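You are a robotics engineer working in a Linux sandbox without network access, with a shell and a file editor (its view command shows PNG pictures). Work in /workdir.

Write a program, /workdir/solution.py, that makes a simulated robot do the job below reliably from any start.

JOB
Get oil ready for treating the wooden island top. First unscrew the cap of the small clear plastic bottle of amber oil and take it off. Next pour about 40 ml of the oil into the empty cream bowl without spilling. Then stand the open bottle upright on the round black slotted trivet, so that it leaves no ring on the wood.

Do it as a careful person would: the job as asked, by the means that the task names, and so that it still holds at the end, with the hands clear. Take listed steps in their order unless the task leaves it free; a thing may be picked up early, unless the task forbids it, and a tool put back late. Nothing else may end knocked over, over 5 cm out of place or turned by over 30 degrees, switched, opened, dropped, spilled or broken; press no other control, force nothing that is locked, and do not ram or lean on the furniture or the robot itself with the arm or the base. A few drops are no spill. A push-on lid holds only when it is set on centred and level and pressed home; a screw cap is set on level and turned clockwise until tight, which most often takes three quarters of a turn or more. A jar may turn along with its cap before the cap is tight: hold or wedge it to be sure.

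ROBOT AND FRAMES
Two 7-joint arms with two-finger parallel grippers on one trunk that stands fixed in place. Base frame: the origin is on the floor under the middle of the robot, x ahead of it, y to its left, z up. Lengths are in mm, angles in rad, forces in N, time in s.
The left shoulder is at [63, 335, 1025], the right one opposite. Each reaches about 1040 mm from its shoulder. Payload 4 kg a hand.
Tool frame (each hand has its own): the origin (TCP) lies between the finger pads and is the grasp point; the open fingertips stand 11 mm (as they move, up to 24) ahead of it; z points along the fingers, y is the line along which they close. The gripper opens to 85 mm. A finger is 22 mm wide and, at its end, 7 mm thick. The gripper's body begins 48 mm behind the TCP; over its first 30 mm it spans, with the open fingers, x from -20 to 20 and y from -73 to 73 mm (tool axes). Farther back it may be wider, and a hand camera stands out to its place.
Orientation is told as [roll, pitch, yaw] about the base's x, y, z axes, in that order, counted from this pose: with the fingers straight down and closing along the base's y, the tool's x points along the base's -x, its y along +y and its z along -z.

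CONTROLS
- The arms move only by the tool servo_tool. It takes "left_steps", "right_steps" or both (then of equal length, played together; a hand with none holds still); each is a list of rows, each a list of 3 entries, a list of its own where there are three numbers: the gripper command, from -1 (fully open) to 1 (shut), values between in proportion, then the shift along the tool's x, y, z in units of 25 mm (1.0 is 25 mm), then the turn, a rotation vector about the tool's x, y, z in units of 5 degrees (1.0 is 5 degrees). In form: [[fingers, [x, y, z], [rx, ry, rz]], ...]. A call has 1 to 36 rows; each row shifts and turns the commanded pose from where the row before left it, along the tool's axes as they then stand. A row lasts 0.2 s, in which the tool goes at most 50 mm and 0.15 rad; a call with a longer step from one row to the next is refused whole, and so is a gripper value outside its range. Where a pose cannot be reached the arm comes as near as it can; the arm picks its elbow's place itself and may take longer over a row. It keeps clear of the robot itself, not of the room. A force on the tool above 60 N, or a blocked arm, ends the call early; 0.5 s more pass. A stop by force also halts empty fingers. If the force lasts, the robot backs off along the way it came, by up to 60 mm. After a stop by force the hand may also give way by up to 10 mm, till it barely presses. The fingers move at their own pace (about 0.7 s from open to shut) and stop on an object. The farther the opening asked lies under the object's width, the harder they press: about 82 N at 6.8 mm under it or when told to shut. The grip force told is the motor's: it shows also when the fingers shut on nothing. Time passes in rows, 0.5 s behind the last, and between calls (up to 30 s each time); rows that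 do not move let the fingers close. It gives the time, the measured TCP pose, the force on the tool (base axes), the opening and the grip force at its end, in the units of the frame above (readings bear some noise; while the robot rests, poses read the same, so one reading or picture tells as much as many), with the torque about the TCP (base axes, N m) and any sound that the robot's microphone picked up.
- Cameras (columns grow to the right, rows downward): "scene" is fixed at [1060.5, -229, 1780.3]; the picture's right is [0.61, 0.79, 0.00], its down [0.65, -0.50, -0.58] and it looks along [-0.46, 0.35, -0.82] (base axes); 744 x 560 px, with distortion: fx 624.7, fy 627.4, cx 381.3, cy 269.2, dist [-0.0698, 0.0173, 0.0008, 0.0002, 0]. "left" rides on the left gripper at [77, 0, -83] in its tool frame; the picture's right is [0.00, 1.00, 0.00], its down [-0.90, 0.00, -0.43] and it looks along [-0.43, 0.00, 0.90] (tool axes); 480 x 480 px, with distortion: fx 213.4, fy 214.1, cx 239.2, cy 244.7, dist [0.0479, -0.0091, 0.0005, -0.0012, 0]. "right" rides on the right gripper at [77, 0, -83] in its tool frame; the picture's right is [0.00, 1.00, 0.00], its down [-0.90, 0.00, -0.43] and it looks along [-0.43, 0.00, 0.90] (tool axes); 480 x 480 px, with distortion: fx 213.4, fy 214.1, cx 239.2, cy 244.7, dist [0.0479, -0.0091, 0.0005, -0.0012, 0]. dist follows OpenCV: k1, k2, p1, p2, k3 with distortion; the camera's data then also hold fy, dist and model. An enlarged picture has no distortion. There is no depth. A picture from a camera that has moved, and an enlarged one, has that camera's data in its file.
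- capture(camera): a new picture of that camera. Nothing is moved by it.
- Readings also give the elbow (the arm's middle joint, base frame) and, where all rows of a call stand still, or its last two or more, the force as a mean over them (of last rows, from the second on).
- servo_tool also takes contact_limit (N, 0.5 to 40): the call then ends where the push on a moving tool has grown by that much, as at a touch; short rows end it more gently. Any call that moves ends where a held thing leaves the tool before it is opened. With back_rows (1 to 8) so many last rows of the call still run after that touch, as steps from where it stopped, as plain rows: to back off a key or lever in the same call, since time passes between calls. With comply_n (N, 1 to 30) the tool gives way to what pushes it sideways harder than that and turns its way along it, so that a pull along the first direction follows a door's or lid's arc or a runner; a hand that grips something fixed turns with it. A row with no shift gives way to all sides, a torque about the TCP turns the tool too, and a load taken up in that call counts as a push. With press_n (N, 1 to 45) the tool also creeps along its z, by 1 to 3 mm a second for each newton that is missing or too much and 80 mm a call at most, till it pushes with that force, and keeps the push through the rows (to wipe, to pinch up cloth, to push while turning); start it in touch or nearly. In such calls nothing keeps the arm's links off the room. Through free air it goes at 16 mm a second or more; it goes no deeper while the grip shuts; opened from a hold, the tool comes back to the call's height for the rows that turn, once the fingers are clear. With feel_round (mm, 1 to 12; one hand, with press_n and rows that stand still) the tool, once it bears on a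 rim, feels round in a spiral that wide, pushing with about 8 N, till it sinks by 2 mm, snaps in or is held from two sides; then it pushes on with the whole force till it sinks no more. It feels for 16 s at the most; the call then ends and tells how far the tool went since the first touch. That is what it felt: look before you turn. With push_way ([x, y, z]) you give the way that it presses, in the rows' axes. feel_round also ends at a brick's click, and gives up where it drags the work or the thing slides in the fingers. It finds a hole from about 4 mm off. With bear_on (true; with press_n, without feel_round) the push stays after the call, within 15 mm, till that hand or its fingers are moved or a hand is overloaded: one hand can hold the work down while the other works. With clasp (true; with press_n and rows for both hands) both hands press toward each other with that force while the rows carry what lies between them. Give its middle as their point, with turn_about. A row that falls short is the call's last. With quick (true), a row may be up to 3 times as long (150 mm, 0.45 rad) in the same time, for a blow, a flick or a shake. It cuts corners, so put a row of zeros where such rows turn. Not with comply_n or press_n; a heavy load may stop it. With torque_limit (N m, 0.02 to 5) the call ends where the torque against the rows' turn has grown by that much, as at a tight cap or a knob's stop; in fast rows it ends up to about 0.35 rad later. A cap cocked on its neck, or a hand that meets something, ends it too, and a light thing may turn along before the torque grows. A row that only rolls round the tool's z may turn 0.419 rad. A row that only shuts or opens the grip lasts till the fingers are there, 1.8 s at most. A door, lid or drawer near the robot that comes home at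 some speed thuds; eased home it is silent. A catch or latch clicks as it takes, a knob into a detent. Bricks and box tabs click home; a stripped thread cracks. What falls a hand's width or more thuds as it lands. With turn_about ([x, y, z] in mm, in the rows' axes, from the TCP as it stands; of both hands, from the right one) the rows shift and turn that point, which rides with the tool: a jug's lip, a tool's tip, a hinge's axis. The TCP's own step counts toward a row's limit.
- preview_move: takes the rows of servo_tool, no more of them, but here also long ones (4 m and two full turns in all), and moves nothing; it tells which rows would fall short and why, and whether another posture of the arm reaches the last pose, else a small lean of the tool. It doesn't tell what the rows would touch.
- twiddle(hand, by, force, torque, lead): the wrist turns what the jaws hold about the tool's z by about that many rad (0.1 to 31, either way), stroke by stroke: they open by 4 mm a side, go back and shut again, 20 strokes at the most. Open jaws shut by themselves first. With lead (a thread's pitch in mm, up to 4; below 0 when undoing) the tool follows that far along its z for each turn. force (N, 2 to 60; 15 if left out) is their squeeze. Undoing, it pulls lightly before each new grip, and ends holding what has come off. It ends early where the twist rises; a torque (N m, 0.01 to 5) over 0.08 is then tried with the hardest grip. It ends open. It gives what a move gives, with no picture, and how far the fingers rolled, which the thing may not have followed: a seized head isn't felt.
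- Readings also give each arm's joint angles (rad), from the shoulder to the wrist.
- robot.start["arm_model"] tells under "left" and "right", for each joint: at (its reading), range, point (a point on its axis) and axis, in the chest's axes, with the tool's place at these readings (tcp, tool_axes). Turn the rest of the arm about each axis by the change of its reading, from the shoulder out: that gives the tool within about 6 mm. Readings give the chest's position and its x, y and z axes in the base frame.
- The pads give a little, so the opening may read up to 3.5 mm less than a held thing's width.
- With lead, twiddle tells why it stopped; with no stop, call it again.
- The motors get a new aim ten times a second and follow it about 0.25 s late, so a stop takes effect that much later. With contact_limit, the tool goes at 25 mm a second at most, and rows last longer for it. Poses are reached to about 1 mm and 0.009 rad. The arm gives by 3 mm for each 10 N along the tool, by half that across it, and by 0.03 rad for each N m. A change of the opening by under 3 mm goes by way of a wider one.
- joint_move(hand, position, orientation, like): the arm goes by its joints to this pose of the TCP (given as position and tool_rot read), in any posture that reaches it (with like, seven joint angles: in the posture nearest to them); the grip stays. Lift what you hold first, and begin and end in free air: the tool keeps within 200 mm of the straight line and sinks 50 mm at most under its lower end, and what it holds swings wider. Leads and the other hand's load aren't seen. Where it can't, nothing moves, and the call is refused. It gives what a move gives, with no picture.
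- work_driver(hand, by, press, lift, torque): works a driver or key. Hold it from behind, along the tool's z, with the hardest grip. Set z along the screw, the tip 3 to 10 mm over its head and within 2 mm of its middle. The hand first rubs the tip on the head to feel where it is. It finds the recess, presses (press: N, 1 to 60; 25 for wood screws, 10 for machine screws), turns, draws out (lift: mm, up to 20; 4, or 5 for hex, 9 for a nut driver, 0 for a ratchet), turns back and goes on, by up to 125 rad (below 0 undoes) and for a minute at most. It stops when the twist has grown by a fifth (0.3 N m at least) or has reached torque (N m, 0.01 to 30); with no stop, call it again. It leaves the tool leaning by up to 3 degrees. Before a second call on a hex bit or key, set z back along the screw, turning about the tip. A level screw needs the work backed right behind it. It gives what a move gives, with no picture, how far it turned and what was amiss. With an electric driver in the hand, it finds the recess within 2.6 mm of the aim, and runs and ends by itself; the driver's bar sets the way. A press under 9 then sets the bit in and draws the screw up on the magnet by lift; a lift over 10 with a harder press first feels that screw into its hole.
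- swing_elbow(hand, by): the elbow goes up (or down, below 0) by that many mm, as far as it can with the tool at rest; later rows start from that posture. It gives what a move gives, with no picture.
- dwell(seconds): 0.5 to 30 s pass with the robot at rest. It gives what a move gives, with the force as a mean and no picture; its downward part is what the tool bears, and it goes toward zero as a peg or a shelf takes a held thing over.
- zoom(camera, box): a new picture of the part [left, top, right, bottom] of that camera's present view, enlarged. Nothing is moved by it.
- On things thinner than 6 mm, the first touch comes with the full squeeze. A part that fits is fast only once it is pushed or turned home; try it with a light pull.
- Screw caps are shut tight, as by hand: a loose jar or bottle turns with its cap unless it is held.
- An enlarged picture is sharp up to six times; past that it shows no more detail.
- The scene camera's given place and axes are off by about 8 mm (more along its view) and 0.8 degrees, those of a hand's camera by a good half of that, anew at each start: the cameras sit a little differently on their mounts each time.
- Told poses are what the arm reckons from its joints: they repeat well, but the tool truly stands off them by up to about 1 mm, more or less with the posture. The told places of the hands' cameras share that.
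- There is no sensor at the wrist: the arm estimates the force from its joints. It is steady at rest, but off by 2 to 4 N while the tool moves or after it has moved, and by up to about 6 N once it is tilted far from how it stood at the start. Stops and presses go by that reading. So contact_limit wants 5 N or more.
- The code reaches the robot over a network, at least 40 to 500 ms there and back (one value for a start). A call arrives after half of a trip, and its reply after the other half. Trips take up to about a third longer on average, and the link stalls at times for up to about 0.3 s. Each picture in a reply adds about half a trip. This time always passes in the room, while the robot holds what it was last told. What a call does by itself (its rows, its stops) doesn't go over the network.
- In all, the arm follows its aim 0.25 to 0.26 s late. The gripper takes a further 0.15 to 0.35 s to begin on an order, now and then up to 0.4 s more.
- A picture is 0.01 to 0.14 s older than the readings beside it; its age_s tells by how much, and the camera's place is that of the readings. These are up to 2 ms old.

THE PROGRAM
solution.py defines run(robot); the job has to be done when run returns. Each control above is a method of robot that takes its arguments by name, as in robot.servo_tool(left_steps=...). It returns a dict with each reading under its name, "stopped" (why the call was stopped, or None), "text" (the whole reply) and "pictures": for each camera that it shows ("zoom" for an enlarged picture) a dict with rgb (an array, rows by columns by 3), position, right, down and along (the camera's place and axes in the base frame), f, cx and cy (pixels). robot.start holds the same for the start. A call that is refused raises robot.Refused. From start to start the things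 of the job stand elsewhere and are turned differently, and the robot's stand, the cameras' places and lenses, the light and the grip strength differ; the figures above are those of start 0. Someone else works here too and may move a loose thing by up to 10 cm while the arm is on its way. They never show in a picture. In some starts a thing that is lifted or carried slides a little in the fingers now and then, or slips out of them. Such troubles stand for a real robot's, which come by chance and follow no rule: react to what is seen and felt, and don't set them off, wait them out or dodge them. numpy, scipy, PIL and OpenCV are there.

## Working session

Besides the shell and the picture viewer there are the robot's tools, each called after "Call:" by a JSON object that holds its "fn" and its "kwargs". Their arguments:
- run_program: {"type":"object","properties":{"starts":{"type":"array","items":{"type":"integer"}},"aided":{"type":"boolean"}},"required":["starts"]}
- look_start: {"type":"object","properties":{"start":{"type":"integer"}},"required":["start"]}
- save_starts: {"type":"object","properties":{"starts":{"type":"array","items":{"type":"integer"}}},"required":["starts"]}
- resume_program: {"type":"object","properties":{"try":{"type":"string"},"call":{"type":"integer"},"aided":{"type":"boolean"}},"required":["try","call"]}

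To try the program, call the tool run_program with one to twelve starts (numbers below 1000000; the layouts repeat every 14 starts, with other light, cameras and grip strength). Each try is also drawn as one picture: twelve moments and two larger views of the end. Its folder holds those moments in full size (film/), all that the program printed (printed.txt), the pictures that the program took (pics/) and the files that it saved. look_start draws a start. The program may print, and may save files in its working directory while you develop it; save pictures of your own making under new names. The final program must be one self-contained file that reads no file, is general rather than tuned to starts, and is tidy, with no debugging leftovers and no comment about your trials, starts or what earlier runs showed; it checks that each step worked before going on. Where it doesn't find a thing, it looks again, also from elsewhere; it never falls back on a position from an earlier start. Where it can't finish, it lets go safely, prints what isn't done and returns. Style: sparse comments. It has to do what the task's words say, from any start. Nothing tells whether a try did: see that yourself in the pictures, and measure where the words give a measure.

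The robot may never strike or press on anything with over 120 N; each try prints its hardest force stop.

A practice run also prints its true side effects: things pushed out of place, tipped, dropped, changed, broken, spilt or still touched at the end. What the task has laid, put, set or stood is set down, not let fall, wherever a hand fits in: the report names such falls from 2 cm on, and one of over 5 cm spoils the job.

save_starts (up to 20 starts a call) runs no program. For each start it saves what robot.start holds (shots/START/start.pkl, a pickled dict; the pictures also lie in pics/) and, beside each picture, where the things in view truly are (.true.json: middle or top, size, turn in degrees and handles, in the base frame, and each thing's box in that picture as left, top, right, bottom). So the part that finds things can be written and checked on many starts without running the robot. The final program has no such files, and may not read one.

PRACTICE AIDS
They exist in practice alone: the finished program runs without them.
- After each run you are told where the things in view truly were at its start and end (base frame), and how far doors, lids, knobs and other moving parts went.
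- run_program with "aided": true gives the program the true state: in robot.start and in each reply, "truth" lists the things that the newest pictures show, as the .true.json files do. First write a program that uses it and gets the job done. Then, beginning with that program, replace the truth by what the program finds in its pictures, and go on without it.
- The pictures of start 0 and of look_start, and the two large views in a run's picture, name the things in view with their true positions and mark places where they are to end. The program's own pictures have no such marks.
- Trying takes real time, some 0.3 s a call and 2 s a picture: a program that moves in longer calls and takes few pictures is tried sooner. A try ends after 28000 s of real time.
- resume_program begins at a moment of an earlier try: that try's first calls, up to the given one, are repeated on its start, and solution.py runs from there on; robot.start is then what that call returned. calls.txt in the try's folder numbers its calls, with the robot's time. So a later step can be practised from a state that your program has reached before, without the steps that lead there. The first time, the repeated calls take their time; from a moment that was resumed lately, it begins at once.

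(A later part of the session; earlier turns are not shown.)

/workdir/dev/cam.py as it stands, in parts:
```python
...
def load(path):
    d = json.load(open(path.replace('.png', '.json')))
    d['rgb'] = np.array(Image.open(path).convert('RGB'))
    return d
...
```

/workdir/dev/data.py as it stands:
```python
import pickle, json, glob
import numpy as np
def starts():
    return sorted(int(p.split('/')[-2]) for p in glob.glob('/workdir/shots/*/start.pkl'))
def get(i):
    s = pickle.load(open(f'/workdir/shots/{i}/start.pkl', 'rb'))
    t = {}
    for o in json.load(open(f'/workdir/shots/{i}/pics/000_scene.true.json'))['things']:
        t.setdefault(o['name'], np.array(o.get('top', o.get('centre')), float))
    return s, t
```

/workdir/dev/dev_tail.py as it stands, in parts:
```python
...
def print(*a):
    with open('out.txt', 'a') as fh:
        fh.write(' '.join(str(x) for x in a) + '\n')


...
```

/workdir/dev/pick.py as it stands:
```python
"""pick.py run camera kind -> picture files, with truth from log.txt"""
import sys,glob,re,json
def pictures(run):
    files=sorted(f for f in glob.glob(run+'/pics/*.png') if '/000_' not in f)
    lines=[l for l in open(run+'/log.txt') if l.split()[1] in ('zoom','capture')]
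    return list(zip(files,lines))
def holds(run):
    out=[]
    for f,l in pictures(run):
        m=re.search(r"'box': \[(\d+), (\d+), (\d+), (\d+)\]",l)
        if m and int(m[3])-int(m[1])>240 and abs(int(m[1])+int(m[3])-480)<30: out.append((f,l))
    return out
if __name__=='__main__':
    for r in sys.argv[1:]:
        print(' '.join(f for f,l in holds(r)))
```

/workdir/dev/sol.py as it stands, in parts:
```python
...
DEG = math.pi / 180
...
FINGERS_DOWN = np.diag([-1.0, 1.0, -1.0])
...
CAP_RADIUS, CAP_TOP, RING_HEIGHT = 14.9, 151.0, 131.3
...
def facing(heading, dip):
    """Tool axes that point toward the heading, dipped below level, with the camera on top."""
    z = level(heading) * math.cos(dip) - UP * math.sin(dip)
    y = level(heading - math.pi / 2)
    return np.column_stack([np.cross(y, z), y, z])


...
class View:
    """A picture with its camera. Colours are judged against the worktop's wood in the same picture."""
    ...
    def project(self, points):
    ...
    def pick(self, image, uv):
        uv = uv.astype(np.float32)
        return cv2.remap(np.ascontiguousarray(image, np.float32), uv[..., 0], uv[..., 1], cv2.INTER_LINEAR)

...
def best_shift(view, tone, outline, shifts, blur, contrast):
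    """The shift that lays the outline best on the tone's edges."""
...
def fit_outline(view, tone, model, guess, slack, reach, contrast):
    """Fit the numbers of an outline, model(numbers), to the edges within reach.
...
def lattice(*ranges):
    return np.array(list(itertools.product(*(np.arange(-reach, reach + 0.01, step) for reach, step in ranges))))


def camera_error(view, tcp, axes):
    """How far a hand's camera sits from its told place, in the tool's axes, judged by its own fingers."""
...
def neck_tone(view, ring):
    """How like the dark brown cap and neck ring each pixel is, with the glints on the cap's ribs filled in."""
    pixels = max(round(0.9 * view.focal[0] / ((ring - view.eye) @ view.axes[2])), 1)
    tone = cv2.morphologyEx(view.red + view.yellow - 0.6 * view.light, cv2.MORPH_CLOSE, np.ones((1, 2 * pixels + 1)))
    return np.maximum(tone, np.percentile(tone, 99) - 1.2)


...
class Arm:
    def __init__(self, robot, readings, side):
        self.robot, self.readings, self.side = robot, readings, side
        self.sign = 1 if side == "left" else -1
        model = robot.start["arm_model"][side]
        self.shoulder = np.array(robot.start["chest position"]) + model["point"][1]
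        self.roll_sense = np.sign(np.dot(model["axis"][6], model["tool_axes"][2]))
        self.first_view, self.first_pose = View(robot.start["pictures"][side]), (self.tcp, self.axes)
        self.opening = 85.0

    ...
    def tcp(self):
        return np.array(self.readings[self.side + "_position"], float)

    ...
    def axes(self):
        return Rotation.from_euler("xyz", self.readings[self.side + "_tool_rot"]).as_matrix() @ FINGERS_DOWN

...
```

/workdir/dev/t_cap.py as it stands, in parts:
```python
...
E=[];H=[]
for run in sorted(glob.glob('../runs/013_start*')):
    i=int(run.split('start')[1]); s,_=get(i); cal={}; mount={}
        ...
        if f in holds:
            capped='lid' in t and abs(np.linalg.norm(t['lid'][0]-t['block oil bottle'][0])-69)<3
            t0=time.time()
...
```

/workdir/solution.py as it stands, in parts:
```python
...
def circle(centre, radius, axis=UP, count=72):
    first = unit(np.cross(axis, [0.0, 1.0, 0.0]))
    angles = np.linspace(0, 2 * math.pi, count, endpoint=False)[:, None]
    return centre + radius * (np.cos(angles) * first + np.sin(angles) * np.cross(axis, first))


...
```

```bash
cd /workdir/dev; cat > hold_data.py <<'E'
from sol import *
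from data import get
import pick, cam, glob, pickle
def cases(pattern='../runs/013_start*'):
    for run in sorted(glob.glob(pattern)):
        i=int(run.split('start')[1]); s,_=get(i); cal={}; mount={}
        for side in ('left','right'):
            v=View(s['pictures'][side]); tcp=np.array(s[side+'_position']); axes=Rotation.from_euler('xyz',s[side+'_tool_rot']).as_matrix()@FINGERS_DOWN
            cal[side]=camera_error(v,tcp,axes); mount[side]=((v.eye-tcp)@axes, v.axes@axes)
        for f,l in pick.holds(run):
            t=dict((a,(np.array(b),c)) for a,b,c in eval(l[l.index(']}')+2:]))
            side='left' if "'left'" in l else 'right'
            p=cam.load(f); v=View(p); axes=v.axes.T@mount[side][1]; tcp=v.eye-axes@mount[side][0]; v.eye+=axes@cal[side]
            capped='lid' in t and abs(np.linalg.norm(t['lid'][0]-t['block oil bottle'][0])-69)<3
            c,tilt=t['block oil bottle']
            if capped:
                a=(t['lid'][0]-c)@axes; dip=math.atan2(-a[2],a[0])
            else:
                ds=np.arange(4,30,0.1)*DEG; tl=np.array([math.acos(min((axes@facing(0,d)[2])[2],1))/DEG for d in ds]); dip=ds[np.argmin(abs(tl-tilt)+0.02*abs(ds/DEG-13))]
            ring=(c-tcp)@axes+(RING_HEIGHT-74)*facing(0,dip)[2]
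            yield i,f,p,v,tcp,axes,capped,ring,dip
E
cat > /tmp/t.py <<'E'
import sys; sys.path.insert(0,'/workdir/dev')
from hold_data import *
np.set_printoptions(precision=1,suppress=True,linewidth=200)
ims=[];last=None
for k,(i,f,p,v,tcp,axes,capped,ring,dip) in enumerate(cases()):
    L=ring[0]/math.cos(dip); zc=ring[2]+L*math.sin(dip)
    if i in(3,7,13,11): print(i,'L %.0f zc %.1f dip %.0f'%(L,zc,dip/DEG),end=' | ')
    if (i,f[-12:-9]) in ((7,'044'),(7,'075'),(7,'135'),(8,'016'),(9,'049'),(9,'052'),(13,'023'),(9,'020')) or k==33:
        o=cap_outline if capped else ring_outline; ax=axes@facing(0,dip)[2]; tone=neck_tone(v,tcp+axes@ring)
        r,q=fit_outline(v,tone,lambda n:o(v.eye,n,ax),tcp+axes@ring+best_shift(v,tone,o(v.eye,tcp+axes@ring,ax),lattice((5,1),(5,1),(5,1)),0.9,0.2),[3,3,3],2.0,0.1)
        u,w=v.project(r+(8 if capped else 0)*ax).astype(int); w=max(w,105)
        im=cv2.resize(p['rgb'],None,fx=2,fy=2,interpolation=cv2.INTER_CUBIC)
        for a,b in v.project(o(v.eye,r,ax)[::2,0]): cv2.circle(im,(int((a+.25)*16),int((b+.25)*16)),8,(0,255,0),-1,cv2.LINE_AA,3)
        ims.append(im[2*w-210:2*w+190,2*u-220:2*u+220])
ims=(ims+ims)[:8]
cv2.imwrite('/tmp/a.png',np.vstack([np.hstack(ims[:4]),np.hstack(ims[4:])])[...,::-1])
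E
python3 /tmp/t.py
```

```text
11 L 62 zc 7.5 dip 11 | 11 L 32 zc 5.2 dip 12 | 13 L 62 zc 3.3 dip 12 | 13 L 62 zc 3.8 dip 12 | 13 L 62 zc 3.8 dip 12 | 13 L 55 zc 0.6 dip 14 | 13 L 56 zc 0.7 dip 14 | 13 L 56 zc 0.6 dip 14 | 3 L 59 zc -11.3 dip 12 | 3 L 58 zc -11.5 dip 12 | 3 L 59 zc -11.6 dip 12 | 3 L 53 zc -13.0 dip 13 | 3 L 53 zc -12.9 dip 13 | 3 L 53 zc -12.8 dip 13 | 3 L 53 zc -13.0 dip 13 | 3 L 49 zc -14.1 dip 16 | 3 L 49 zc -13.7 dip 17 | 3 L 47 zc -15.7 dip 18 | 7 L 60 zc -1.3 dip 12 | 7 L 59 zc -1.5 dip 12 | 7 L 60 zc -1.3 dip 12 | 7 L 60 zc -0.8 dip 12 | 7 L 59 zc -1.5 dip 11 | 7 L 60 zc -1.3 dip 12 | 7 L 59 zc -2.7 dip 13 | 7 L 55 zc -2.9 dip 16 | 7 L 55 zc -2.7 dip 17 | 7 L 55 zc -3.1 dip 20 | 
```

```bash
cd /workdir/dev && ls && cat p0_head.py p1_vision.py
```

```text
__pycache__
base.py
build.sh
cam.py
data.py
dev_tail.py
hold_data.py
k1.py
mont.py
p0_head.py
p1_vision.py
p2_fit.py
p3_arm.py
p4_job.py
pick.py
rig.py
sol.py
t_cap.py
t_fit.py
t_mask.py
t_pool.py
t_scene.py
t_tip.py
try.sh
"""Unscrew the oil bottle, pour about 40 ml into the cream bowl and stand the bottle on the trivet.

One hand holds the bottle from the side. The other unscrews the cap, sets it down and then
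watches the pool in the bowl, whose radius tells how much has been poured.
Lengths are in mm and angles in rad, in the base frame; heights count from the worktop.
"""
import itertools
import math

import cv2
import numpy as np
from scipy.ndimage import gaussian_filter1d
from scipy.spatial.transform import Rotation

DEG = math.pi / 180
UP = np.array([0.0, 0.0, 1.0])
FINGERS_DOWN = np.diag([-1.0, 1.0, -1.0])

WORKTOP = 915.0
BOTTLE_RADIUS, BOTTLE_HEIGHT, LIP_RADIUS = 27.0, 148.0, 11.0
CAP_RADIUS, CAP_TOP, RING_HEIGHT = 14.9, 151.0, 131.3
RIM_RADIUS, RIM_HEIGHT = 75.4, 67.0
TRIVET_RADIUS, TRIVET_HEIGHT = 90.0, 18.0

WANTED_ML, CLOSE_ENOUGH_ML, ML_PER_DEGREE = 40.0, 2.5, 8.5
GRIP_HEIGHT, GRIP_DIP, GRIP_WIDTH = 70.0, 12 * DEG, 47.0
CARRY_HEIGHT = 95.0
WRIST_TO_TCP, WRIST_REACH = 309.5, 720.0
CAMERA_ON_TOOL = np.array([77.0, 0.0, -83.0])


class Trouble(Exception):
    """A step didn't work."""


# ---------------------------------------------------------------- geometry

def unit(v):
    v = np.asarray(v, float)
    return v / np.linalg.norm(v, axis=-1, keepdims=True)


def level(heading):
    return np.array([math.cos(heading), math.sin(heading), 0.0])


def bearing(v):
    return math.atan2(v[1], v[0])


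def apart(a, b):
    return math.hypot(a[0] - b[0], a[1] - b[1])


def wrapped(angle):
    return (angle + math.pi) % (2 * math.pi) - math.pi


def at_height(p, height):
    return np.array([p[0], p[1], WORKTOP + height])


def turn(axis, angle):
    return Rotation.from_rotvec(unit(axis) * angle).as_matrix()


def turn_onto(a, b):
    return turn(np.cross(a, b) + 1e-9, math.acos(np.clip(a @ b, -1, 1)))


def turn_between(r1, r2):
    return Rotation.from_matrix(r1.T @ r2).as_rotvec()


def facing(heading, dip):
    """Tool axes that point toward the heading, dipped below level, with the camera on top."""
    z = level(heading) * math.cos(dip) - UP * math.sin(dip)
    y = level(heading - math.pi / 2)
    return np.column_stack([np.cross(y, z), y, z])


# ---------------------------------------------------------------- vision

STEP = 4.0
GRID = np.stack(np.meshgrid(np.arange(300, 1250, STEP), np.arange(-680, 720, STEP), indexing="ij"), -1)


def ramp(values, zero, one):
    return np.clip((values - zero) / (one - zero), 0, 1)


class View:
    """A picture with its camera. Colours are judged against the worktop's wood in the same picture."""

    def __init__(self, picture, shift=0.0):
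        self.log = np.log(cv2.GaussianBlur(picture["rgb"].astype(np.float32), (0, 0), 0.7) + 4)
        self.eye = np.array(picture["position"], float) + shift
        self.axes = np.array([picture["right"], picture["down"], picture["along"]], float)
        self.focal = np.array([picture["f"], picture.get("fy", picture["f"])], float)
        self.middle = np.array([picture["cx"], picture["cy"]], float)
        self.dist = np.array(picture.get("dist", np.zeros(5)), float)
        self.size = np.array(self.log.shape[1::-1])
        tones = self.log @ np.array([[0, 1, 0], [1, -1, 1], [0, 0, -1]], np.float32)
        pink = (tones[..., 0] > 4.7) & (abs(tones[..., 1] - 0.16) < 0.11) & (abs(tones[..., 2] - 0.08) < 0.12)
        tones -= np.median(tones[pink], axis=0) if pink.sum() > 500 else np.float32([5.25, 0.14, 0.08])
        self.light, self.red, self.yellow = tones.transpose(2, 0, 1)

    def project(self, points):
        c = (np.asarray(points, float) - self.eye) @ self.axes.T
        depth = np.maximum(c[..., 2], 1e-3)
        x, y = c[..., 0] / depth, c[..., 1] / depth
        r2 = x * x + y * y
        k1, k2, p1, p2, k3 = self.dist
        gain = np.where(r2 < 3, 1 + r2 * (k1 + r2 * (k2 + r2 * k3)), 1)
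        x, y = (x * gain + 2 * p1 * x * y + p2 * (r2 + 2 * x * x),
                y * gain + 2 * p2 * x * y + p1 * (r2 + 2 * y * y))
        return np.clip(np.stack([x, y], -1) * self.focal + self.middle, -9999, 9999)

    def shows(self, points, margin=2):
        uv = self.project(points)
        return ((uv > margin) & (uv < self.size - 1 - margin)).all(-1)

    def pick(self, image, uv):
        uv = uv.astype(np.float32)
        return cv2.remap(np.ascontiguousarray(image, np.float32), uv[..., 0], uv[..., 1], cv2.INTER_LINEAR)

    def plan(self, image, height, xy=GRID):
        """The image as a map of the level plane at that height."""
        return self.pick(image, self.project(np.dstack([xy, np.full(xy.shape[:2], WORKTOP + height)])))

    def wood(self):
        return (ramp(abs(self.red), 0.11, 0.07) * ramp(abs(self.yellow), 0.15, 0.10)
                * ramp(self.light, -0.7, -0.5))

    def pale(self):
        return ramp(self.red, -0.04, -0.08) * ramp(self.light, -0.35, -0.2)

    def black(self):
        return ramp(self.light, -0.25, -0.45) * ramp(self.red, 0.04, -0.02)

    def brown(self):
        return (ramp(self.light, -0.2, -0.45) * ramp(self.red, 0.0, 0.07)
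                * ramp(self.yellow, 0.0, 0.07) * ramp(self.yellow - self.red, 0.3, 0.18))


def band_mean(plan, inner, outer):
    n = int(outer / STEP) + 1
    radius = STEP * np.hypot(*np.mgrid[-n:n + 1, -n:n + 1])
    kernel = ((radius >= inner) & (radius <= outer)).astype(np.float32)
    return cv2.filter2D(plan, -1, kernel / kernel.sum(), borderType=cv2.BORDER_CONSTANT)


def seen_mean(view, image, height, inner, outer, least=0.5):
    """Mean of the image over a ring round each map point, as far as the picture shows that ring."""
    seen = band_mean(view.plan(np.ones_like(image), height), inner, outer)
    return band_mean(view.plan(image, height), inner, outer) / np.maximum(seen, least)


def peaks(score, least, spacing):
    score, found = score.copy(), []
    while score.max() > least:
        index = np.unravel_index(score.argmax(), score.shape)
        found.append((at_height(GRID[index], 0), index))
        score[np.linalg.norm(GRID - GRID[index], axis=-1) < spacing] = 0
    return found


def trivet_score(view):
    height = TRIVET_HEIGHT - 4
    black, light = view.black(), view.plan(view.light, height)
    slotted = band_mean(ramp(abs(light - cv2.GaussianBlur(light, (0, 0), 1.5)), 0.02, 0.06), 0, 65)
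    return (seen_mean(view, black, height, 81, 88) * seen_mean(view, view.wood(), height, 100, 114)
            * ramp(seen_mean(view, black, height, 0, 70), 0.15, 0.4) * ramp(slotted, 0.25, 0.5))


def find_trivet(view):
    found = peaks(trivet_score(view), 0.45, 150)
    return found[0][0] if found else None


def bowl_score(view):
    pale = view.pale()
    return (seen_mean(view, pale, RIM_HEIGHT, 50, 72) * (1 - seen_mean(view, pale, RIM_HEIGHT, 80, 92))
            * ramp(seen_mean(view, view.wood(), RIM_HEIGHT, 85, 115), 0.1, 0.3))


def find_bowls(view):
    """The empty cream bowl (or None), and the other bowls in the picture."""
    pale = view.pale()
    cream = seen_mean(view, pale * ramp(view.yellow, -0.05, -0.02), RIM_HEIGHT, 0, 68)
    found = peaks(bowl_score(view), 0.45, 140)
    best = max(found, key=lambda f: cream[f[1]], default=None)
    if best is None or cream[best[1]] < 0.75:
        return None, [f[0] for f in found]
    return best[0], [f[0] for f in found if f is not best]


def bottle_score(view):
    away = unit(GRID - view.eye[:2])
    across = away[..., ::-1] * [1, -1]
    brown, wood = view.brown(), view.wood()

    def mean(image, height, offsets, ahead=0):
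        return np.mean([view.plan(image, height, GRID + o * across + ahead * away) for o in offsets], axis=0)

    cap = (mean(brown, 148, (-9, 0, 9)) + mean(brown, 138, (-9, 0, 9))) / 2
    beside_cap = mean(brown, 143, (-26, -21, 21, 26))
    oil = mean(brown, 74, (-16, -8, 0, 8, 16))
    beside_oil = mean(brown, 74, (-40, -34, 34, 40))
    body = 1 - (mean(wood, 45, (-18, 0, 18)) + mean(wood, 15, (-18, 0, 18))) / 2
    round_foot = (mean(wood, 0, (-42, -35, 35, 42)) + mean(wood, 0, (-25, 0, 25), -36)) / 2
    return (cap * (1 - 0.6 * beside_cap) * (0.3 + 0.7 * oil) * (1 - 0.8 * beside_oil)
            * (0.3 + 0.7 * body) * (0.15 + 0.85 * round_foot))


def find_bottle(view):
    found = peaks(cv2.GaussianBlur(bottle_score(view), (0, 0), 0.8), 0.2, 60)
    return found[0][0] if found else None
```

```bash
cd /workdir/dev && cat p2_fit.py
```

```text
# An outline is an array of rows [point, normal]; the thing's own tone lies behind each normal.

def hoop(eye, centre, radius, axis=UP, arc=(-math.pi, math.pi), thick=0.0, inward=False):
    """The outline of a circle, with angles counted from its side toward the eye."""
    side = unit(np.cross(axis, eye - centre))
    near = np.cross(side, axis)
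    angles = np.arange(*arc, 0.09)[:, None]
    points = centre + radius * (np.cos(angles) * near + np.sin(angles) * side)
    normals = unit(np.cross(np.cos(angles) * side - np.sin(angles) * near, eye - points)) * (-1 if inward else 1)
    return np.stack([points + thick * normals, normals], axis=1)


def ring_outline(eye, ring, axis=UP):
    return np.vstack([hoop(eye, ring, 13.7, axis, thick=1.3, inward=inward) for inward in (False, True)])


def cap_outline(eye, ring, axis=UP):
    across = np.cross(axis, eye - ring)
    side, lean = unit(across), CAP_RADIUS / np.linalg.norm(across)
    normals = [lean * np.cross(side, axis) + way * math.sqrt(1 - lean ** 2) * side for way in (-1, 1)]
    flanks = [[ring + CAP_RADIUS * normal + height * axis, normal]
              for normal in normals for height in np.linspace(5, 17, 20)]
    return np.vstack([flanks, hoop(eye, ring, 13.7, axis, (-1.5, 1.5), 1.3),
                      hoop(eye, ring + 3.7 * axis, CAP_RADIUS, axis, (-0.8, 0.8)),
                      hoop(eye, ring + 18.2 * axis, CAP_RADIUS - 0.3, axis, (-1.0, 1.0), inward=True),
                      hoop(eye, ring + 18.7 * axis, CAP_RADIUS - 1, axis, (2.3, 4.0), 1.0)])


def pads_outline(eye, tcp, axes):
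    """The inner faces of the wide open fingers."""
    rows = []
    for way in (-1, 1):
        corners = tcp + [[x, 42.6 * way, z] for x, z in ((-11.8, -22), (-11.8, 11), (11.8, 11), (11.8, -22))] @ axes.T
        for start, end in zip(corners, corners[1:]):
            points = np.linspace(start, end, 26)[2:-2]
            rows.append(np.stack([points, way * unit(np.cross(eye - points, end - start))], axis=1))
    return np.vstack(rows)


def in_picture(view, outline):
    """Pixels and normals of an outline, and the pixels to a millimetre there."""
    pixels = view.project(outline[:, 0])
    normals = view.project(outline.sum(1)) - pixels
    return pixels, unit(normals + 1e-9), np.median(np.linalg.norm(normals, axis=1))


def best_shift(view, tone, outline, shifts, blur, contrast):
    """The shift that lays the outline best on the tone's edges."""
    _, normals, scale = in_picture(view, outline)
    sigma = np.clip(blur * scale, 1, 20)
    down, right = np.gradient(cv2.GaussianBlur(tone, (0, 0), sigma))
    pixels = view.project(outline[:, 0] + shifts[:, None])
    drops = -2.5 * sigma * (view.pick(right, pixels) * normals[:, 0] + view.pick(down, pixels) * normals[:, 1])
    return shifts[np.tanh(drops / (3 * contrast)).mean(1).argmax()]


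def edges_near(view, tone, pixels, normals, reach):
    """Along each normal, the offset at which the tone drops most sharply, and the size of that drop."""
    offsets = np.arange(-reach - 5, reach + 5.01, 0.5)
    samples = pixels[:, None] + offsets[:, None] * normals[:, None]
    drop = -7.5 * gaussian_filter1d(view.pick(tone, samples), 3.0, axis=1, order=1)
    usable = ((samples > 3) & (samples < view.size - 4)).all(-1) & (abs(offsets) <= reach)
    drop *= usable & (drop >= np.roll(drop, 1, axis=1)) & (drop >= np.roll(drop, -1, axis=1))
    best = (drop * (1 - 0.5 * (offsets / reach) ** 2)).argmax(1)
    return offsets[best], drop[np.arange(len(best)), best]


def fit_outline(view, tone, model, guess, slack, reach, contrast):
    """Fit the numbers of an outline, model(numbers), to the edges within reach.

    Returns the numbers and the share of the outline that lies on an edge.
    """
    guess, slack = np.array(guess, float), np.array(slack, float)
    numbers, share = guess, 0.0
    for span in reach * np.array([1.0, 0.8, 0.5, 0.4]):
        outline = model(numbers)
        if view.shows(outline[:, 0]).mean() < 0.3:
            return guess, 0.0
        pixels, normals, scale = in_picture(view, outline)
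        offsets, drops = edges_near(view, tone, pixels, normals, max(span * scale, 2.5))
        slopes = np.column_stack([20 * ((view.project(model(numbers + nudge)[:, 0]) - pixels) * normals).sum(1)
                                  for nudge in np.diag(slack) / 20])
        change = np.zeros(len(guess))
        for width in max(0.15 * span * scale, 0.7) * np.array([8, 4, 2, 1, 1]):
            weights = (drops > contrast) / (1 + ((offsets - slopes @ change) / width) ** 2) ** 2 / (2 * width) ** 2
            change = np.linalg.solve(slopes.T @ (weights[:, None] * slopes) + np.eye(len(guess)),
                                     slopes.T @ (weights * offsets) - (numbers - guess) / slack)
        numbers = numbers + change * slack
        share = np.mean((drops > contrast) & (abs(offsets - slopes @ change) < max(0.25 * reach * scale, 1.5)))
    return numbers, share


def lattice(*ranges):
    return np.array(list(itertools.product(*(np.arange(-reach, reach + 0.01, step) for reach, step in ranges))))


def camera_error(view, tcp, axes):
    """How far a hand's camera sits from its told place, in the tool's axes, judged by its own fingers."""
    shift = best_shift(view, -view.light, pads_outline(view.eye, tcp, axes),
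                       lattice((14, 2), (14, 2), (28, 2)) @ view.axes, 0.8, 0.15)
    shift, share = fit_outline(view, -view.light, lambda n: pads_outline(view.eye, tcp + n, axes),
                               shift, [3, 3, 3], 2.0, 0.12)
    return -shift @ axes if share > 0.65 else None


def neck_tone(view, ring):
    """How like the dark brown cap and neck ring each pixel is, with the glints on the cap's ribs filled in."""
    pixels = max(round(0.9 * view.focal[0] / ((ring - view.eye) @ view.axes[2])), 1)
    tone = cv2.morphologyEx(view.red + view.yellow - 0.6 * view.light, cv2.MORPH_CLOSE, np.ones((1, 2 * pixels + 1)))
    return np.maximum(tone, np.percentile(tone, 99) - 1.2)


def fit_neck(view, outline, foot, reach):
    """The foot of the upright bottle, from the outline of its cap or neck ring."""
    ring = foot + RING_HEIGHT * UP
    tone = neck_tone(view, ring)
    ring += best_shift(view, tone, outline(view.eye, ring),
                       lattice((reach, 1.5), (reach, 1.5), (4.5, 1.5)), 0.9, 0.2)
    ring, share = fit_outline(view, tone, lambda p: outline(view.eye, p), ring, [3, 3, 3], 2.0, 0.1)
    return ring - RING_HEIGHT * UP, share


def fit_held_neck(view, outline, tcp, axes, ring, dip):
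    """The held bottle's neck ring in the tool's frame, and the tool's dip at which the bottle is upright."""
    def model(n):
        return outline(view.eye, tcp + axes @ n[:3], axes @ facing(0, n[3])[2])

    tone, fits = neck_tone(view, tcp + axes @ ring), []
    shifts = (lattice((22.5, 1.5), (1.5, 1.5), (18, 1.5)) - [12, 0, 0]) @ axes.T
    for turned in (0, -7 * DEG, 7 * DEG):
        shift = best_shift(view, tone, model(np.r_[ring, dip + turned]), shifts, 0.9, 0.2)
        fits.append(fit_outline(view, tone, model, np.r_[ring + shift @ axes, dip + turned],
                                [3, 2, 3, 4 * DEG], 2.0, 0.1))
    numbers, share = max(fits, key=lambda fit: fit[1])
    return numbers[:3], numbers[3], share


def fit_round(view, tone, foot, radius, height, contrast):
    """The foot of a round thing, from its outer edge at that height."""
    foot = foot + best_shift(view, tone, hoop(view.eye, foot + height * UP, radius),
                             lattice((24, 2), (24, 2), (0, 1)), 2.0, contrast)
    return fit_outline(view, tone, lambda p: hoop(view.eye, p + height * UP, radius), foot, [6, 6, 6], 4.0, contrast)


def fit_bowl(view, foot):
    return fit_round(view, -view.red, foot, RIM_RADIUS, RIM_HEIGHT, 0.03)


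def fit_trivet(view, foot):
    return fit_round(view, -view.light, foot, TRIVET_RADIUS, TRIVET_HEIGHT - 5, 0.15)


def read_pool(view, bowl):
    """Millilitres in the bowl (None if the pool's edge isn't clear), and whether oil still stirs them."""
    def edge(radius, x=0.0, y=0.0):
        return hoop(view.eye, bowl + [x, y, 14.7 + 0.72 * (radius - 39.8)], radius)

    def along(image, radii):
        return view.pick(image, view.project([edge(radius)[:, 0] for radius in radii]))

    tint = np.median(along(view.yellow, range(18, 30))) - np.median(along(view.yellow, range(56, 62)))
    if tint < 0.08:
        return 0.0, False
    radii, blue = np.arange(26, 58, 0.25), view.log[..., 2]
    rise = np.percentile(gaussian_filter1d(along(blue, radii), 4, axis=0, order=1), 45, axis=1)
    outermost = radii[np.flatnonzero((rise > 0.6 * rise.max()) & (rise >= np.roll(rise, 1)))[-1]]
    (radius, _, _), share = fit_outline(view, -blue, lambda n: edge(*n), [outermost, 0, 0], [2, 0.7, 0.7], 2.5, 0.05)
    millilitres = max(24.5 + 0.796e-3 * (radius ** 3 - 39.8 ** 3), 1.0)
    print('   pool r %.2f (%.2f) share %.2f tint %.2f' % (radius, outermost, share, tint))
    return millilitres if share > 0.35 else None, tint > 0.33 + 0.02 * (radius - 35)
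```

```bash
cd /workdir/dev && cat p3_arm.py p4_job.py
```

```text
# ---------------------------------------------------------------- arms

class Arm:
    def __init__(self, robot, readings, side):
        self.robot, self.readings, self.side = robot, readings, side
        self.sign = 1 if side == "left" else -1
        model = robot.start["arm_model"][side]
        self.shoulder = np.array(robot.start["chest position"]) + model["point"][1]
        self.roll_sense = np.sign(np.dot(model["axis"][6], model["tool_axes"][2]))
        self.first_view, self.first_pose = View(robot.start["pictures"][side]), (self.tcp, self.axes)
        self.opening = 85.0

    @property
    def tcp(self):
        return np.array(self.readings[self.side + "_position"], float)

    @property
    def axes(self):
        return Rotation.from_euler("xyz", self.readings[self.side + "_tool_rot"]).as_matrix() @ FINGERS_DOWN

    @property
    def width(self):
        return self.readings[self.side + "_width"]

    def radial(self, point):
        return bearing(point - self.shoulder)

    def stretch(self, point, axes):
        return np.linalg.norm(point - WRIST_TO_TCP * axes[:, 2] - self.shoulder)

    def call(self, control, **arguments):
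        reply = getattr(self.robot, control)(**arguments)
        self.readings.update(reply)
        return reply["stopped"]

    def rows(self, poses):
        point, axes, rows = self.tcp, self.axes, []
        for next_point, next_axes in poses:
            rows.append([1 - self.opening / 42.5, (axes.T @ (next_point - point) / 25).tolist(),
                         (turn_between(axes, next_axes) / (5 * DEG)).tolist()])
            point, axes = next_point, next_axes
        return rows

    def play(self, poses, **options):
        """Run through the poses; returns why the arm stopped early, if it did."""
        rows = self.rows(poses)
        for first in range(0, len(rows), 36):
            stopped = self.call("servo_tool", **{self.side + "_steps": rows[first:first + 36]}, **options)
            if stopped:
                return stopped
        return None

    def line(self, point, axes=None, step=30.0, turn_step=0.11):
        start, first = self.tcp, self.axes
        swing = np.zeros(3) if axes is None else turn_between(first, axes)
        count = math.ceil(max(np.linalg.norm(point - start) / step, np.linalg.norm(swing) / turn_step, 1))
        return [(start + (point - start) * part, first @ Rotation.from_rotvec(swing * part).as_matrix())
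                for part in np.arange(1, count + 1) / count]

    def follow(self, poses):
        stopped = self.play(poses)
        point, axes = poses[-1]
        if stopped:
            raise Trouble(f"the {self.side} arm was stopped: {stopped}")
        if np.linalg.norm(point - self.tcp) > 12 or np.linalg.norm(turn_between(self.axes, axes)) > 0.08:
            raise Trouble(f"the {self.side} arm fell short of {point.round()}")

    def move(self, point, axes=None, **pace):
        self.follow(self.line(point, axes, **pace))

    def fingers(self, opening, **options):
        self.opening = opening
        self.play([(self.tcp, self.axes)], **options)

    def unwind(self):
        """Roll the last joint to the middle of its range."""
        angle = -self.roll_sense * self.readings[self.side + "_joint angles"][6]
        count = math.ceil(abs(angle) / 0.25) + 1
        self.follow([(self.tcp, self.axes @ turn(UP, angle * k / count)) for k in range(1, count + 1)])

    def park(self):
        self.move(np.array([430.0, self.shoulder[1], WORKTOP + 280]), facing(0, 60 * DEG))

    def look(self):
        return View(self.robot.capture(camera=self.side)["pictures"][self.side])

    def look_closely(self, point, radius):
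        """An enlarged picture of a ball of that radius round the point."""
        tcp, axes = self.first_pose
        point = tcp + axes @ self.axes.T @ (point - self.tcp)
        middle = np.clip(self.first_view.project(point), 40, 440)
        half = np.clip(abs(self.first_view.project(point + radius * self.first_view.axes[:2]) - middle).max(), 40, 240)
        corner = np.clip(middle - half, 0, 480 - 2 * half)
        box = [int(v) for v in (*corner, *(corner + 2 * half))]
        return View(self.robot.zoom(camera=self.side, box=box)["pictures"]["zoom"])

    def viewpoint(self, thing, other):
        """A pose that looks steeply down at the thing, aside from the other arm's way to it."""
        options = []
        for steep, distance, aside in itertools.product((58, 53, 48, 43), (400, 450, 520, 600), range(30, 91, 10)):
            away = level(other.radial(thing) + math.pi - self.sign * aside * DEG)
            eye = thing + distance * (away * math.cos(steep * DEG) + UP * math.sin(steep * DEG))
            heading = bearing(-away) + np.clip(wrapped(self.radial(eye) - bearing(-away)), -0.4, 0.4)
            axes = facing(heading, (steep - 22) * DEG)
            point = eye - axes @ CAMERA_ON_TOOL
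            gap = abs(np.cross(point - thing, level(other.radial(thing)))[2])
            cost = (max(self.stretch(point, axes) - WRIST_REACH + 20, 0) + max(200 - gap, 0)
                    + max(340 - self.stretch(point, axes), 0) + 0.03 * distance - 0.8 * steep
                    + 10 * abs(wrapped(heading - self.radial(point))))
            options.append((cost, point, axes))
        return min(options, key=lambda option: option[0])[1:]


# ---------------------------------------------------------------- the job

class Job:
    def __init__(self, robot):
        self.robot = robot
        readings = dict(robot.start)
        self.arms = [Arm(robot, readings, side) for side in ("left", "right")]
        self.holder, self.helper = self.arms
        self.bottle = self.bowl = self.trivet = None
        self.other_bowls = []
        self.dip, self.foot = GRIP_DIP, None

    def scene(self):
        return View(self.robot.capture(camera="scene")["pictures"]["scene"])

    def survey(self):
        view = View(self.robot.start["pictures"]["scene"])
        self.bottle, self.trivet = find_bottle(view), find_trivet(view)
        self.bowl, self.other_bowls = find_bowls(view)

        def spare_reach(arm):
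            return min(945 - apart(self.bowl, arm.shoulder), 1060 - apart(self.trivet, arm.shoulder),
                       1010 - apart(self.bottle, arm.shoulder))

        self.helper, self.holder = sorted(self.arms, key=spare_reach)
        print('holder', self.holder.side, self.bottle, self.bowl, self.trivet)
        for arm in self.arms:
            arm.unwind()
        self.helper.park()

    # ---- taking the bottle

    def approach_heading(self):
        """The heading from which the open hand reaches the bottle with most room."""
        arm, grip = self.holder, at_height(self.bottle, GRIP_HEIGHT)

        def cost(heading):
            axes, way = facing(heading, GRIP_DIP), level(heading)
            total = 25 * abs(heading - arm.radial(grip))
            total += 2 * max(arm.stretch(grip, axes) - WRIST_REACH + 10, 0)
            total += max(290 - arm.stretch(grip - 115 * axes[:, 2], axes), 0)
            for bowl in [self.bowl, *self.other_bowls]:
                for back, room in ((0, 140), (60, 165), (120, 165), (200, 165), (280, 140)):
                    total += max(room - apart(bowl, grip - back * way), 0)
            return total

        return min(arm.radial(grip) + np.arange(-85, 86, 5) * DEG, key=cost)

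    def sight_cap(self, reach):
        """The foot of the bottle, from a close look at its cap where that is expected."""
        view = self.holder.look_closely(self.bottle + 140 * UP, 25 + reach)
        foot, share = fit_thing(view, -view.light, CAP, self.bottle, reach, 0.15, 4)
        print('  cap', foot, 'share %.2f' % share)
        return foot if share > 0.55 else None

    def take_bottle(self):
        arm = self.holder
        for _ in range(5):
            heading = self.approach_heading()
            axes = facing(heading, GRIP_DIP)
            arm.move(at_height(self.bottle, 215) - 130 * level(heading), facing(heading, 20 * DEG))
            found = find_bottle(arm.look())
            print('  lookout', found, 'heading', heading / DEG, arm.radial(self.bottle) / DEG)
            if found is None:
                continue
            moved, self.bottle = apart(found, self.bottle), found
            if moved > 60:
                continue
            for back, reach in ((120, 14), (48, 8), (0, 6)):
                foot = self.sight_cap(reach)
                if foot is None:
                    break
                self.bottle = at_height(foot, 0)
                arm.move(at_height(foot, GRIP_HEIGHT) - back * axes[:, 2], axes, step=18)
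            else:
                arm.fingers(GRIP_WIDTH)
                if arm.width > GRIP_WIDTH + 3:
                    self.dip, self.foot = GRIP_DIP, arm.axes.T @ (at_height(arm.tcp, 0) - arm.tcp)
                    self.check_hold()
                    arm.move(arm.tcp + 30 * UP, step=10)
                    self.check_hold()
                    arm.move(arm.tcp + (CARRY_HEIGHT - 30) * UP, step=15)
                    self.check_hold()
                    return
                arm.fingers(85)
            arm.move(arm.tcp - 60 * axes[:, 2], step=18)
        raise Trouble("the bottle could not be taken")

    def on_bottle(self, height):
        """The point of the held bottle's axis at that height, in the tool's frame."""
        return self.foot + height * facing(0, self.dip)[2]

    def upright(self, foot, heading):
        axes = facing(heading, self.dip)
        return foot - axes @ self.foot, axes

    def check_hold(self, outline=None):
        arm = self.holder
        view = arm.look_closely(arm.tcp + arm.axes @ self.on_bottle(125), 45)
        (x, y, z), share = fit_outline(
            view, -view.light,
            lambda n: turned_solid(outline, arm.tcp + arm.axes @ (self.foot + n), arm.axes @ facing(0, self.dip)[2]),
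            [0, 0, 0], [6, 6, 6], 7, 0.15)
        print('  hold %.1f %.1f %.1f share %.2f width %.1f' % (x, y, z, share, arm.width))

    # ---- the cap

    def unscrew(self):
        holder, helper = self.holder, self.helper
        place = np.array([650.0, -40.0 * holder.sign, WORKTOP + CARRY_HEIGHT])
        lean = turn(level(helper.radial(place) - math.pi / 2), 18 * DEG)
        axes = lean @ facing(holder.radial(place), self.dip)
        holder.move(place + GRIP_HEIGHT * UP - axes @ self.on_bottle(GRIP_HEIGHT), axes, step=20, turn_step=0.07)
        self.check_hold()
        top, axis = holder.tcp + holder.axes @ self.on_bottle(CAP_TOP), holder.axes @ facing(0, self.dip)[2]
        axes = turn_onto(UP, axis) @ facing(helper.radial(place), 90 * DEG)
        helper.move(top + 48 * axis, axes)
        self.check_hold()
        helper.opening = 48
        helper.move(top + 9 * axis, axes, step=10)
        for _ in range(3):
            stopped = helper.call("twiddle", hand=helper.side, by=-12, force=40, torque=2.0, lead=-3)
            print('  twiddle', stopped, helper.width, helper.readings['strokes'], helper.readings['fingers rolled'])
            if helper.width < 32:
                break
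        helper.opening = 24
        helper.move(helper.tcp - 45 * helper.axes[:, 2], step=10)
        print('  cap width', helper.width)
        self.check_hold(RING)

    def put_cap_down(self):
        arm = self.helper
        arm.unwind()
        arm.move(np.array([600.0, arm.shoulder[1], WORKTOP + 200]), facing(0, 60 * DEG))
        view = arm.look()
        wood = view.wood()
        free = np.minimum(seen_mean(view, wood, 0, 0, 55, 1), seen_mean(view, wood, RIM_HEIGHT, 0, 45, 1))
        distance = np.linalg.norm(GRID - arm.shoulder[:2], axis=-1)
        score = free + 0.1 * seen_mean(view, wood, 0, 55, 100) + 2e-4 * np.minimum(arm.sign * GRID[..., 1], 450)
        score *= (distance < 655) & (distance > 450)
        index = np.unravel_index(score.argmax(), score.shape)
        spot = at_height(GRID[index], 0)
        print('  cap spot', spot, free[index])
        axes = facing(arm.radial(spot), 90 * DEG)
        arm.move(spot + 125 * UP, axes)
        arm.move(spot + 42 * UP, axes, step=20)
        stopped = arm.play(arm.line(spot + 15 * UP, axes, step=4), contact_limit=6)
        print('  cap down', stopped and stopped[:40], arm.tcp)
        arm.fingers(55)
        arm.move(spot + 125 * UP, axes)
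        arm.opening = 85
        arm.park()

    # ---- pouring

    def pouring(self, tilt):
        """The holder's pose at that tilt: beside the bowl when upright, the lip over its middle from 50 degrees on."""
        arm = self.holder
        way = level(-arm.sign * 60 * DEG)
        axes = turn(np.cross(UP, way), tilt * DEG) @ facing(0, self.dip)
        spin = turn(UP, arm.radial(self.bowl) + arm.sign * 0.08 - bearing(axes[:, 2]))
        lip_on_tool = self.on_bottle(BOTTLE_HEIGHT) + LIP_RADIUS * facing(0, self.dip).T @ way
        height = max(125, 100 + 148 * math.cos(tilt * DEG) + 16 * math.sin(tilt * DEG) - 0.7 * max(tilt - 55, 0))
        lip = at_height(self.bowl, height) - spin @ way * (15 + 150 * ramp(tilt, 50, 0))
        return lip - spin @ axes @ lip_on_tool, spin @ axes

    def tilt(self):
        return math.acos(np.clip(self.holder.axes[2] @ facing(0, self.dip)[2], -1, 1)) / DEG

    def tilt_to(self, tilt, step):
        tilts = np.linspace(self.tilt(), tilt, math.ceil(abs(tilt - self.tilt()) / step) + 2)[1:]
        self.holder.follow([self.pouring(t) for t in tilts])

    def sight_bowl(self):
        view = self.helper.look_closely(self.bowl + 45 * UP, 105)
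        bowl, share = fit_thing(view, -view.red, BOWL, self.bowl, 15, 0.04, 10)
        print('  bowl', bowl, 'share %.2f' % share)
        return (view, bowl) if share > 0.45 else (view, None)

    def pour(self):
        holder, helper = self.holder, self.helper
        holder.move(*self.pouring(0), step=20, turn_step=0.07)
        helper.move(*helper.viewpoint(self.bowl, holder))
        found = find_bowls(helper.look_closely(self.bowl + 45 * UP, 200))[0]
        print('  bowl found', found)
        self.bowl = found if found is not None else self.bowl
        self.bowl = at_height(self.sight_bowl()[1], 0)
        holder.move(*self.pouring(0), step=20, turn_step=0.07)
        self.check_hold(RING)
        self.tilt_to(76, 3)
        self.check_hold(RING)
        self.sight_bowl()
        tilt = 83.5
        for _ in range(6):
            self.tilt_to(tilt, 0.7)
            for wait in range(6):
                holder.call("dwell", seconds=5)
                poured, running = read_pool(*self.sight_bowl())
                print('  tilt %.2f (%.2f)' % (self.tilt(), tilt), poured, running, holder.readings['time'])
                if not running and wait > 1:
                    break
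            if poured > WANTED_ML - CLOSE_ENOUGH_ML:
                break
            tilt = self.tilt() + min(0.85 * (WANTED_ML - poured) / ML_PER_DEGREE, 2.0)
        self.check_hold(RING)
        self.tilt_to(70, 3)
        holder.call("dwell", seconds=2)
        self.tilt_to(0, 3)
        print('  POURED', read_pool(*self.sight_bowl()))

    # ---- the trivet

    def sight_trivet(self):
        view = self.helper.look_closely(self.trivet + 10 * UP, 125)
        trivet, share = fit_thing(view, -view.light, TRIVET, self.trivet, 15, 0.15, 3)
        print('  trivet', trivet, 'share %.2f' % share)
        return trivet if share > 0.35 else None

    def stand_on_trivet(self):
        holder, helper = self.holder, self.helper
        helper.move(*helper.viewpoint(self.trivet, holder))
        found = find_trivet(helper.look_closely(self.trivet, 220))
        print('  trivet found', found)
        self.trivet = found if found is not None else self.trivet
        self.trivet = at_height(self.sight_trivet(), 0)
        heading = holder.radial(self.trivet)
        spot = self.trivet - level(heading) * max(apart(self.trivet, holder.shoulder) - 1015, 0)
        holder.move(*self.upright(spot + CARRY_HEIGHT * UP, heading), step=20, turn_step=0.07)
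        self.check_hold(RING)
        holder.move(*self.upright(spot + (TRIVET_HEIGHT + 14) * UP, heading), step=15)
        self.sight_trivet()
        stopped = holder.play(holder.line(*self.upright(spot + (TRIVET_HEIGHT - 10) * UP, heading), step=3), contact_limit=6)
        print('  down', stopped and stopped[:40], holder.tcp + holder.axes @ self.foot, holder.readings[holder.side + '_force'])
        self.sight_trivet()
        holder.fingers(85)
        holder.move(holder.tcp - 90 * holder.axes[:, 2], step=15)
        holder.look()
        helper.look()
        holder.move(holder.tcp + 120 * UP - 60 * level(heading))


def run(robot):
    job = Job(robot)
    job.survey()
    job.take_bottle()
    job.unscrew()
    job.put_cap_down()
    job.pour()
    job.stand_on_trivet()
```

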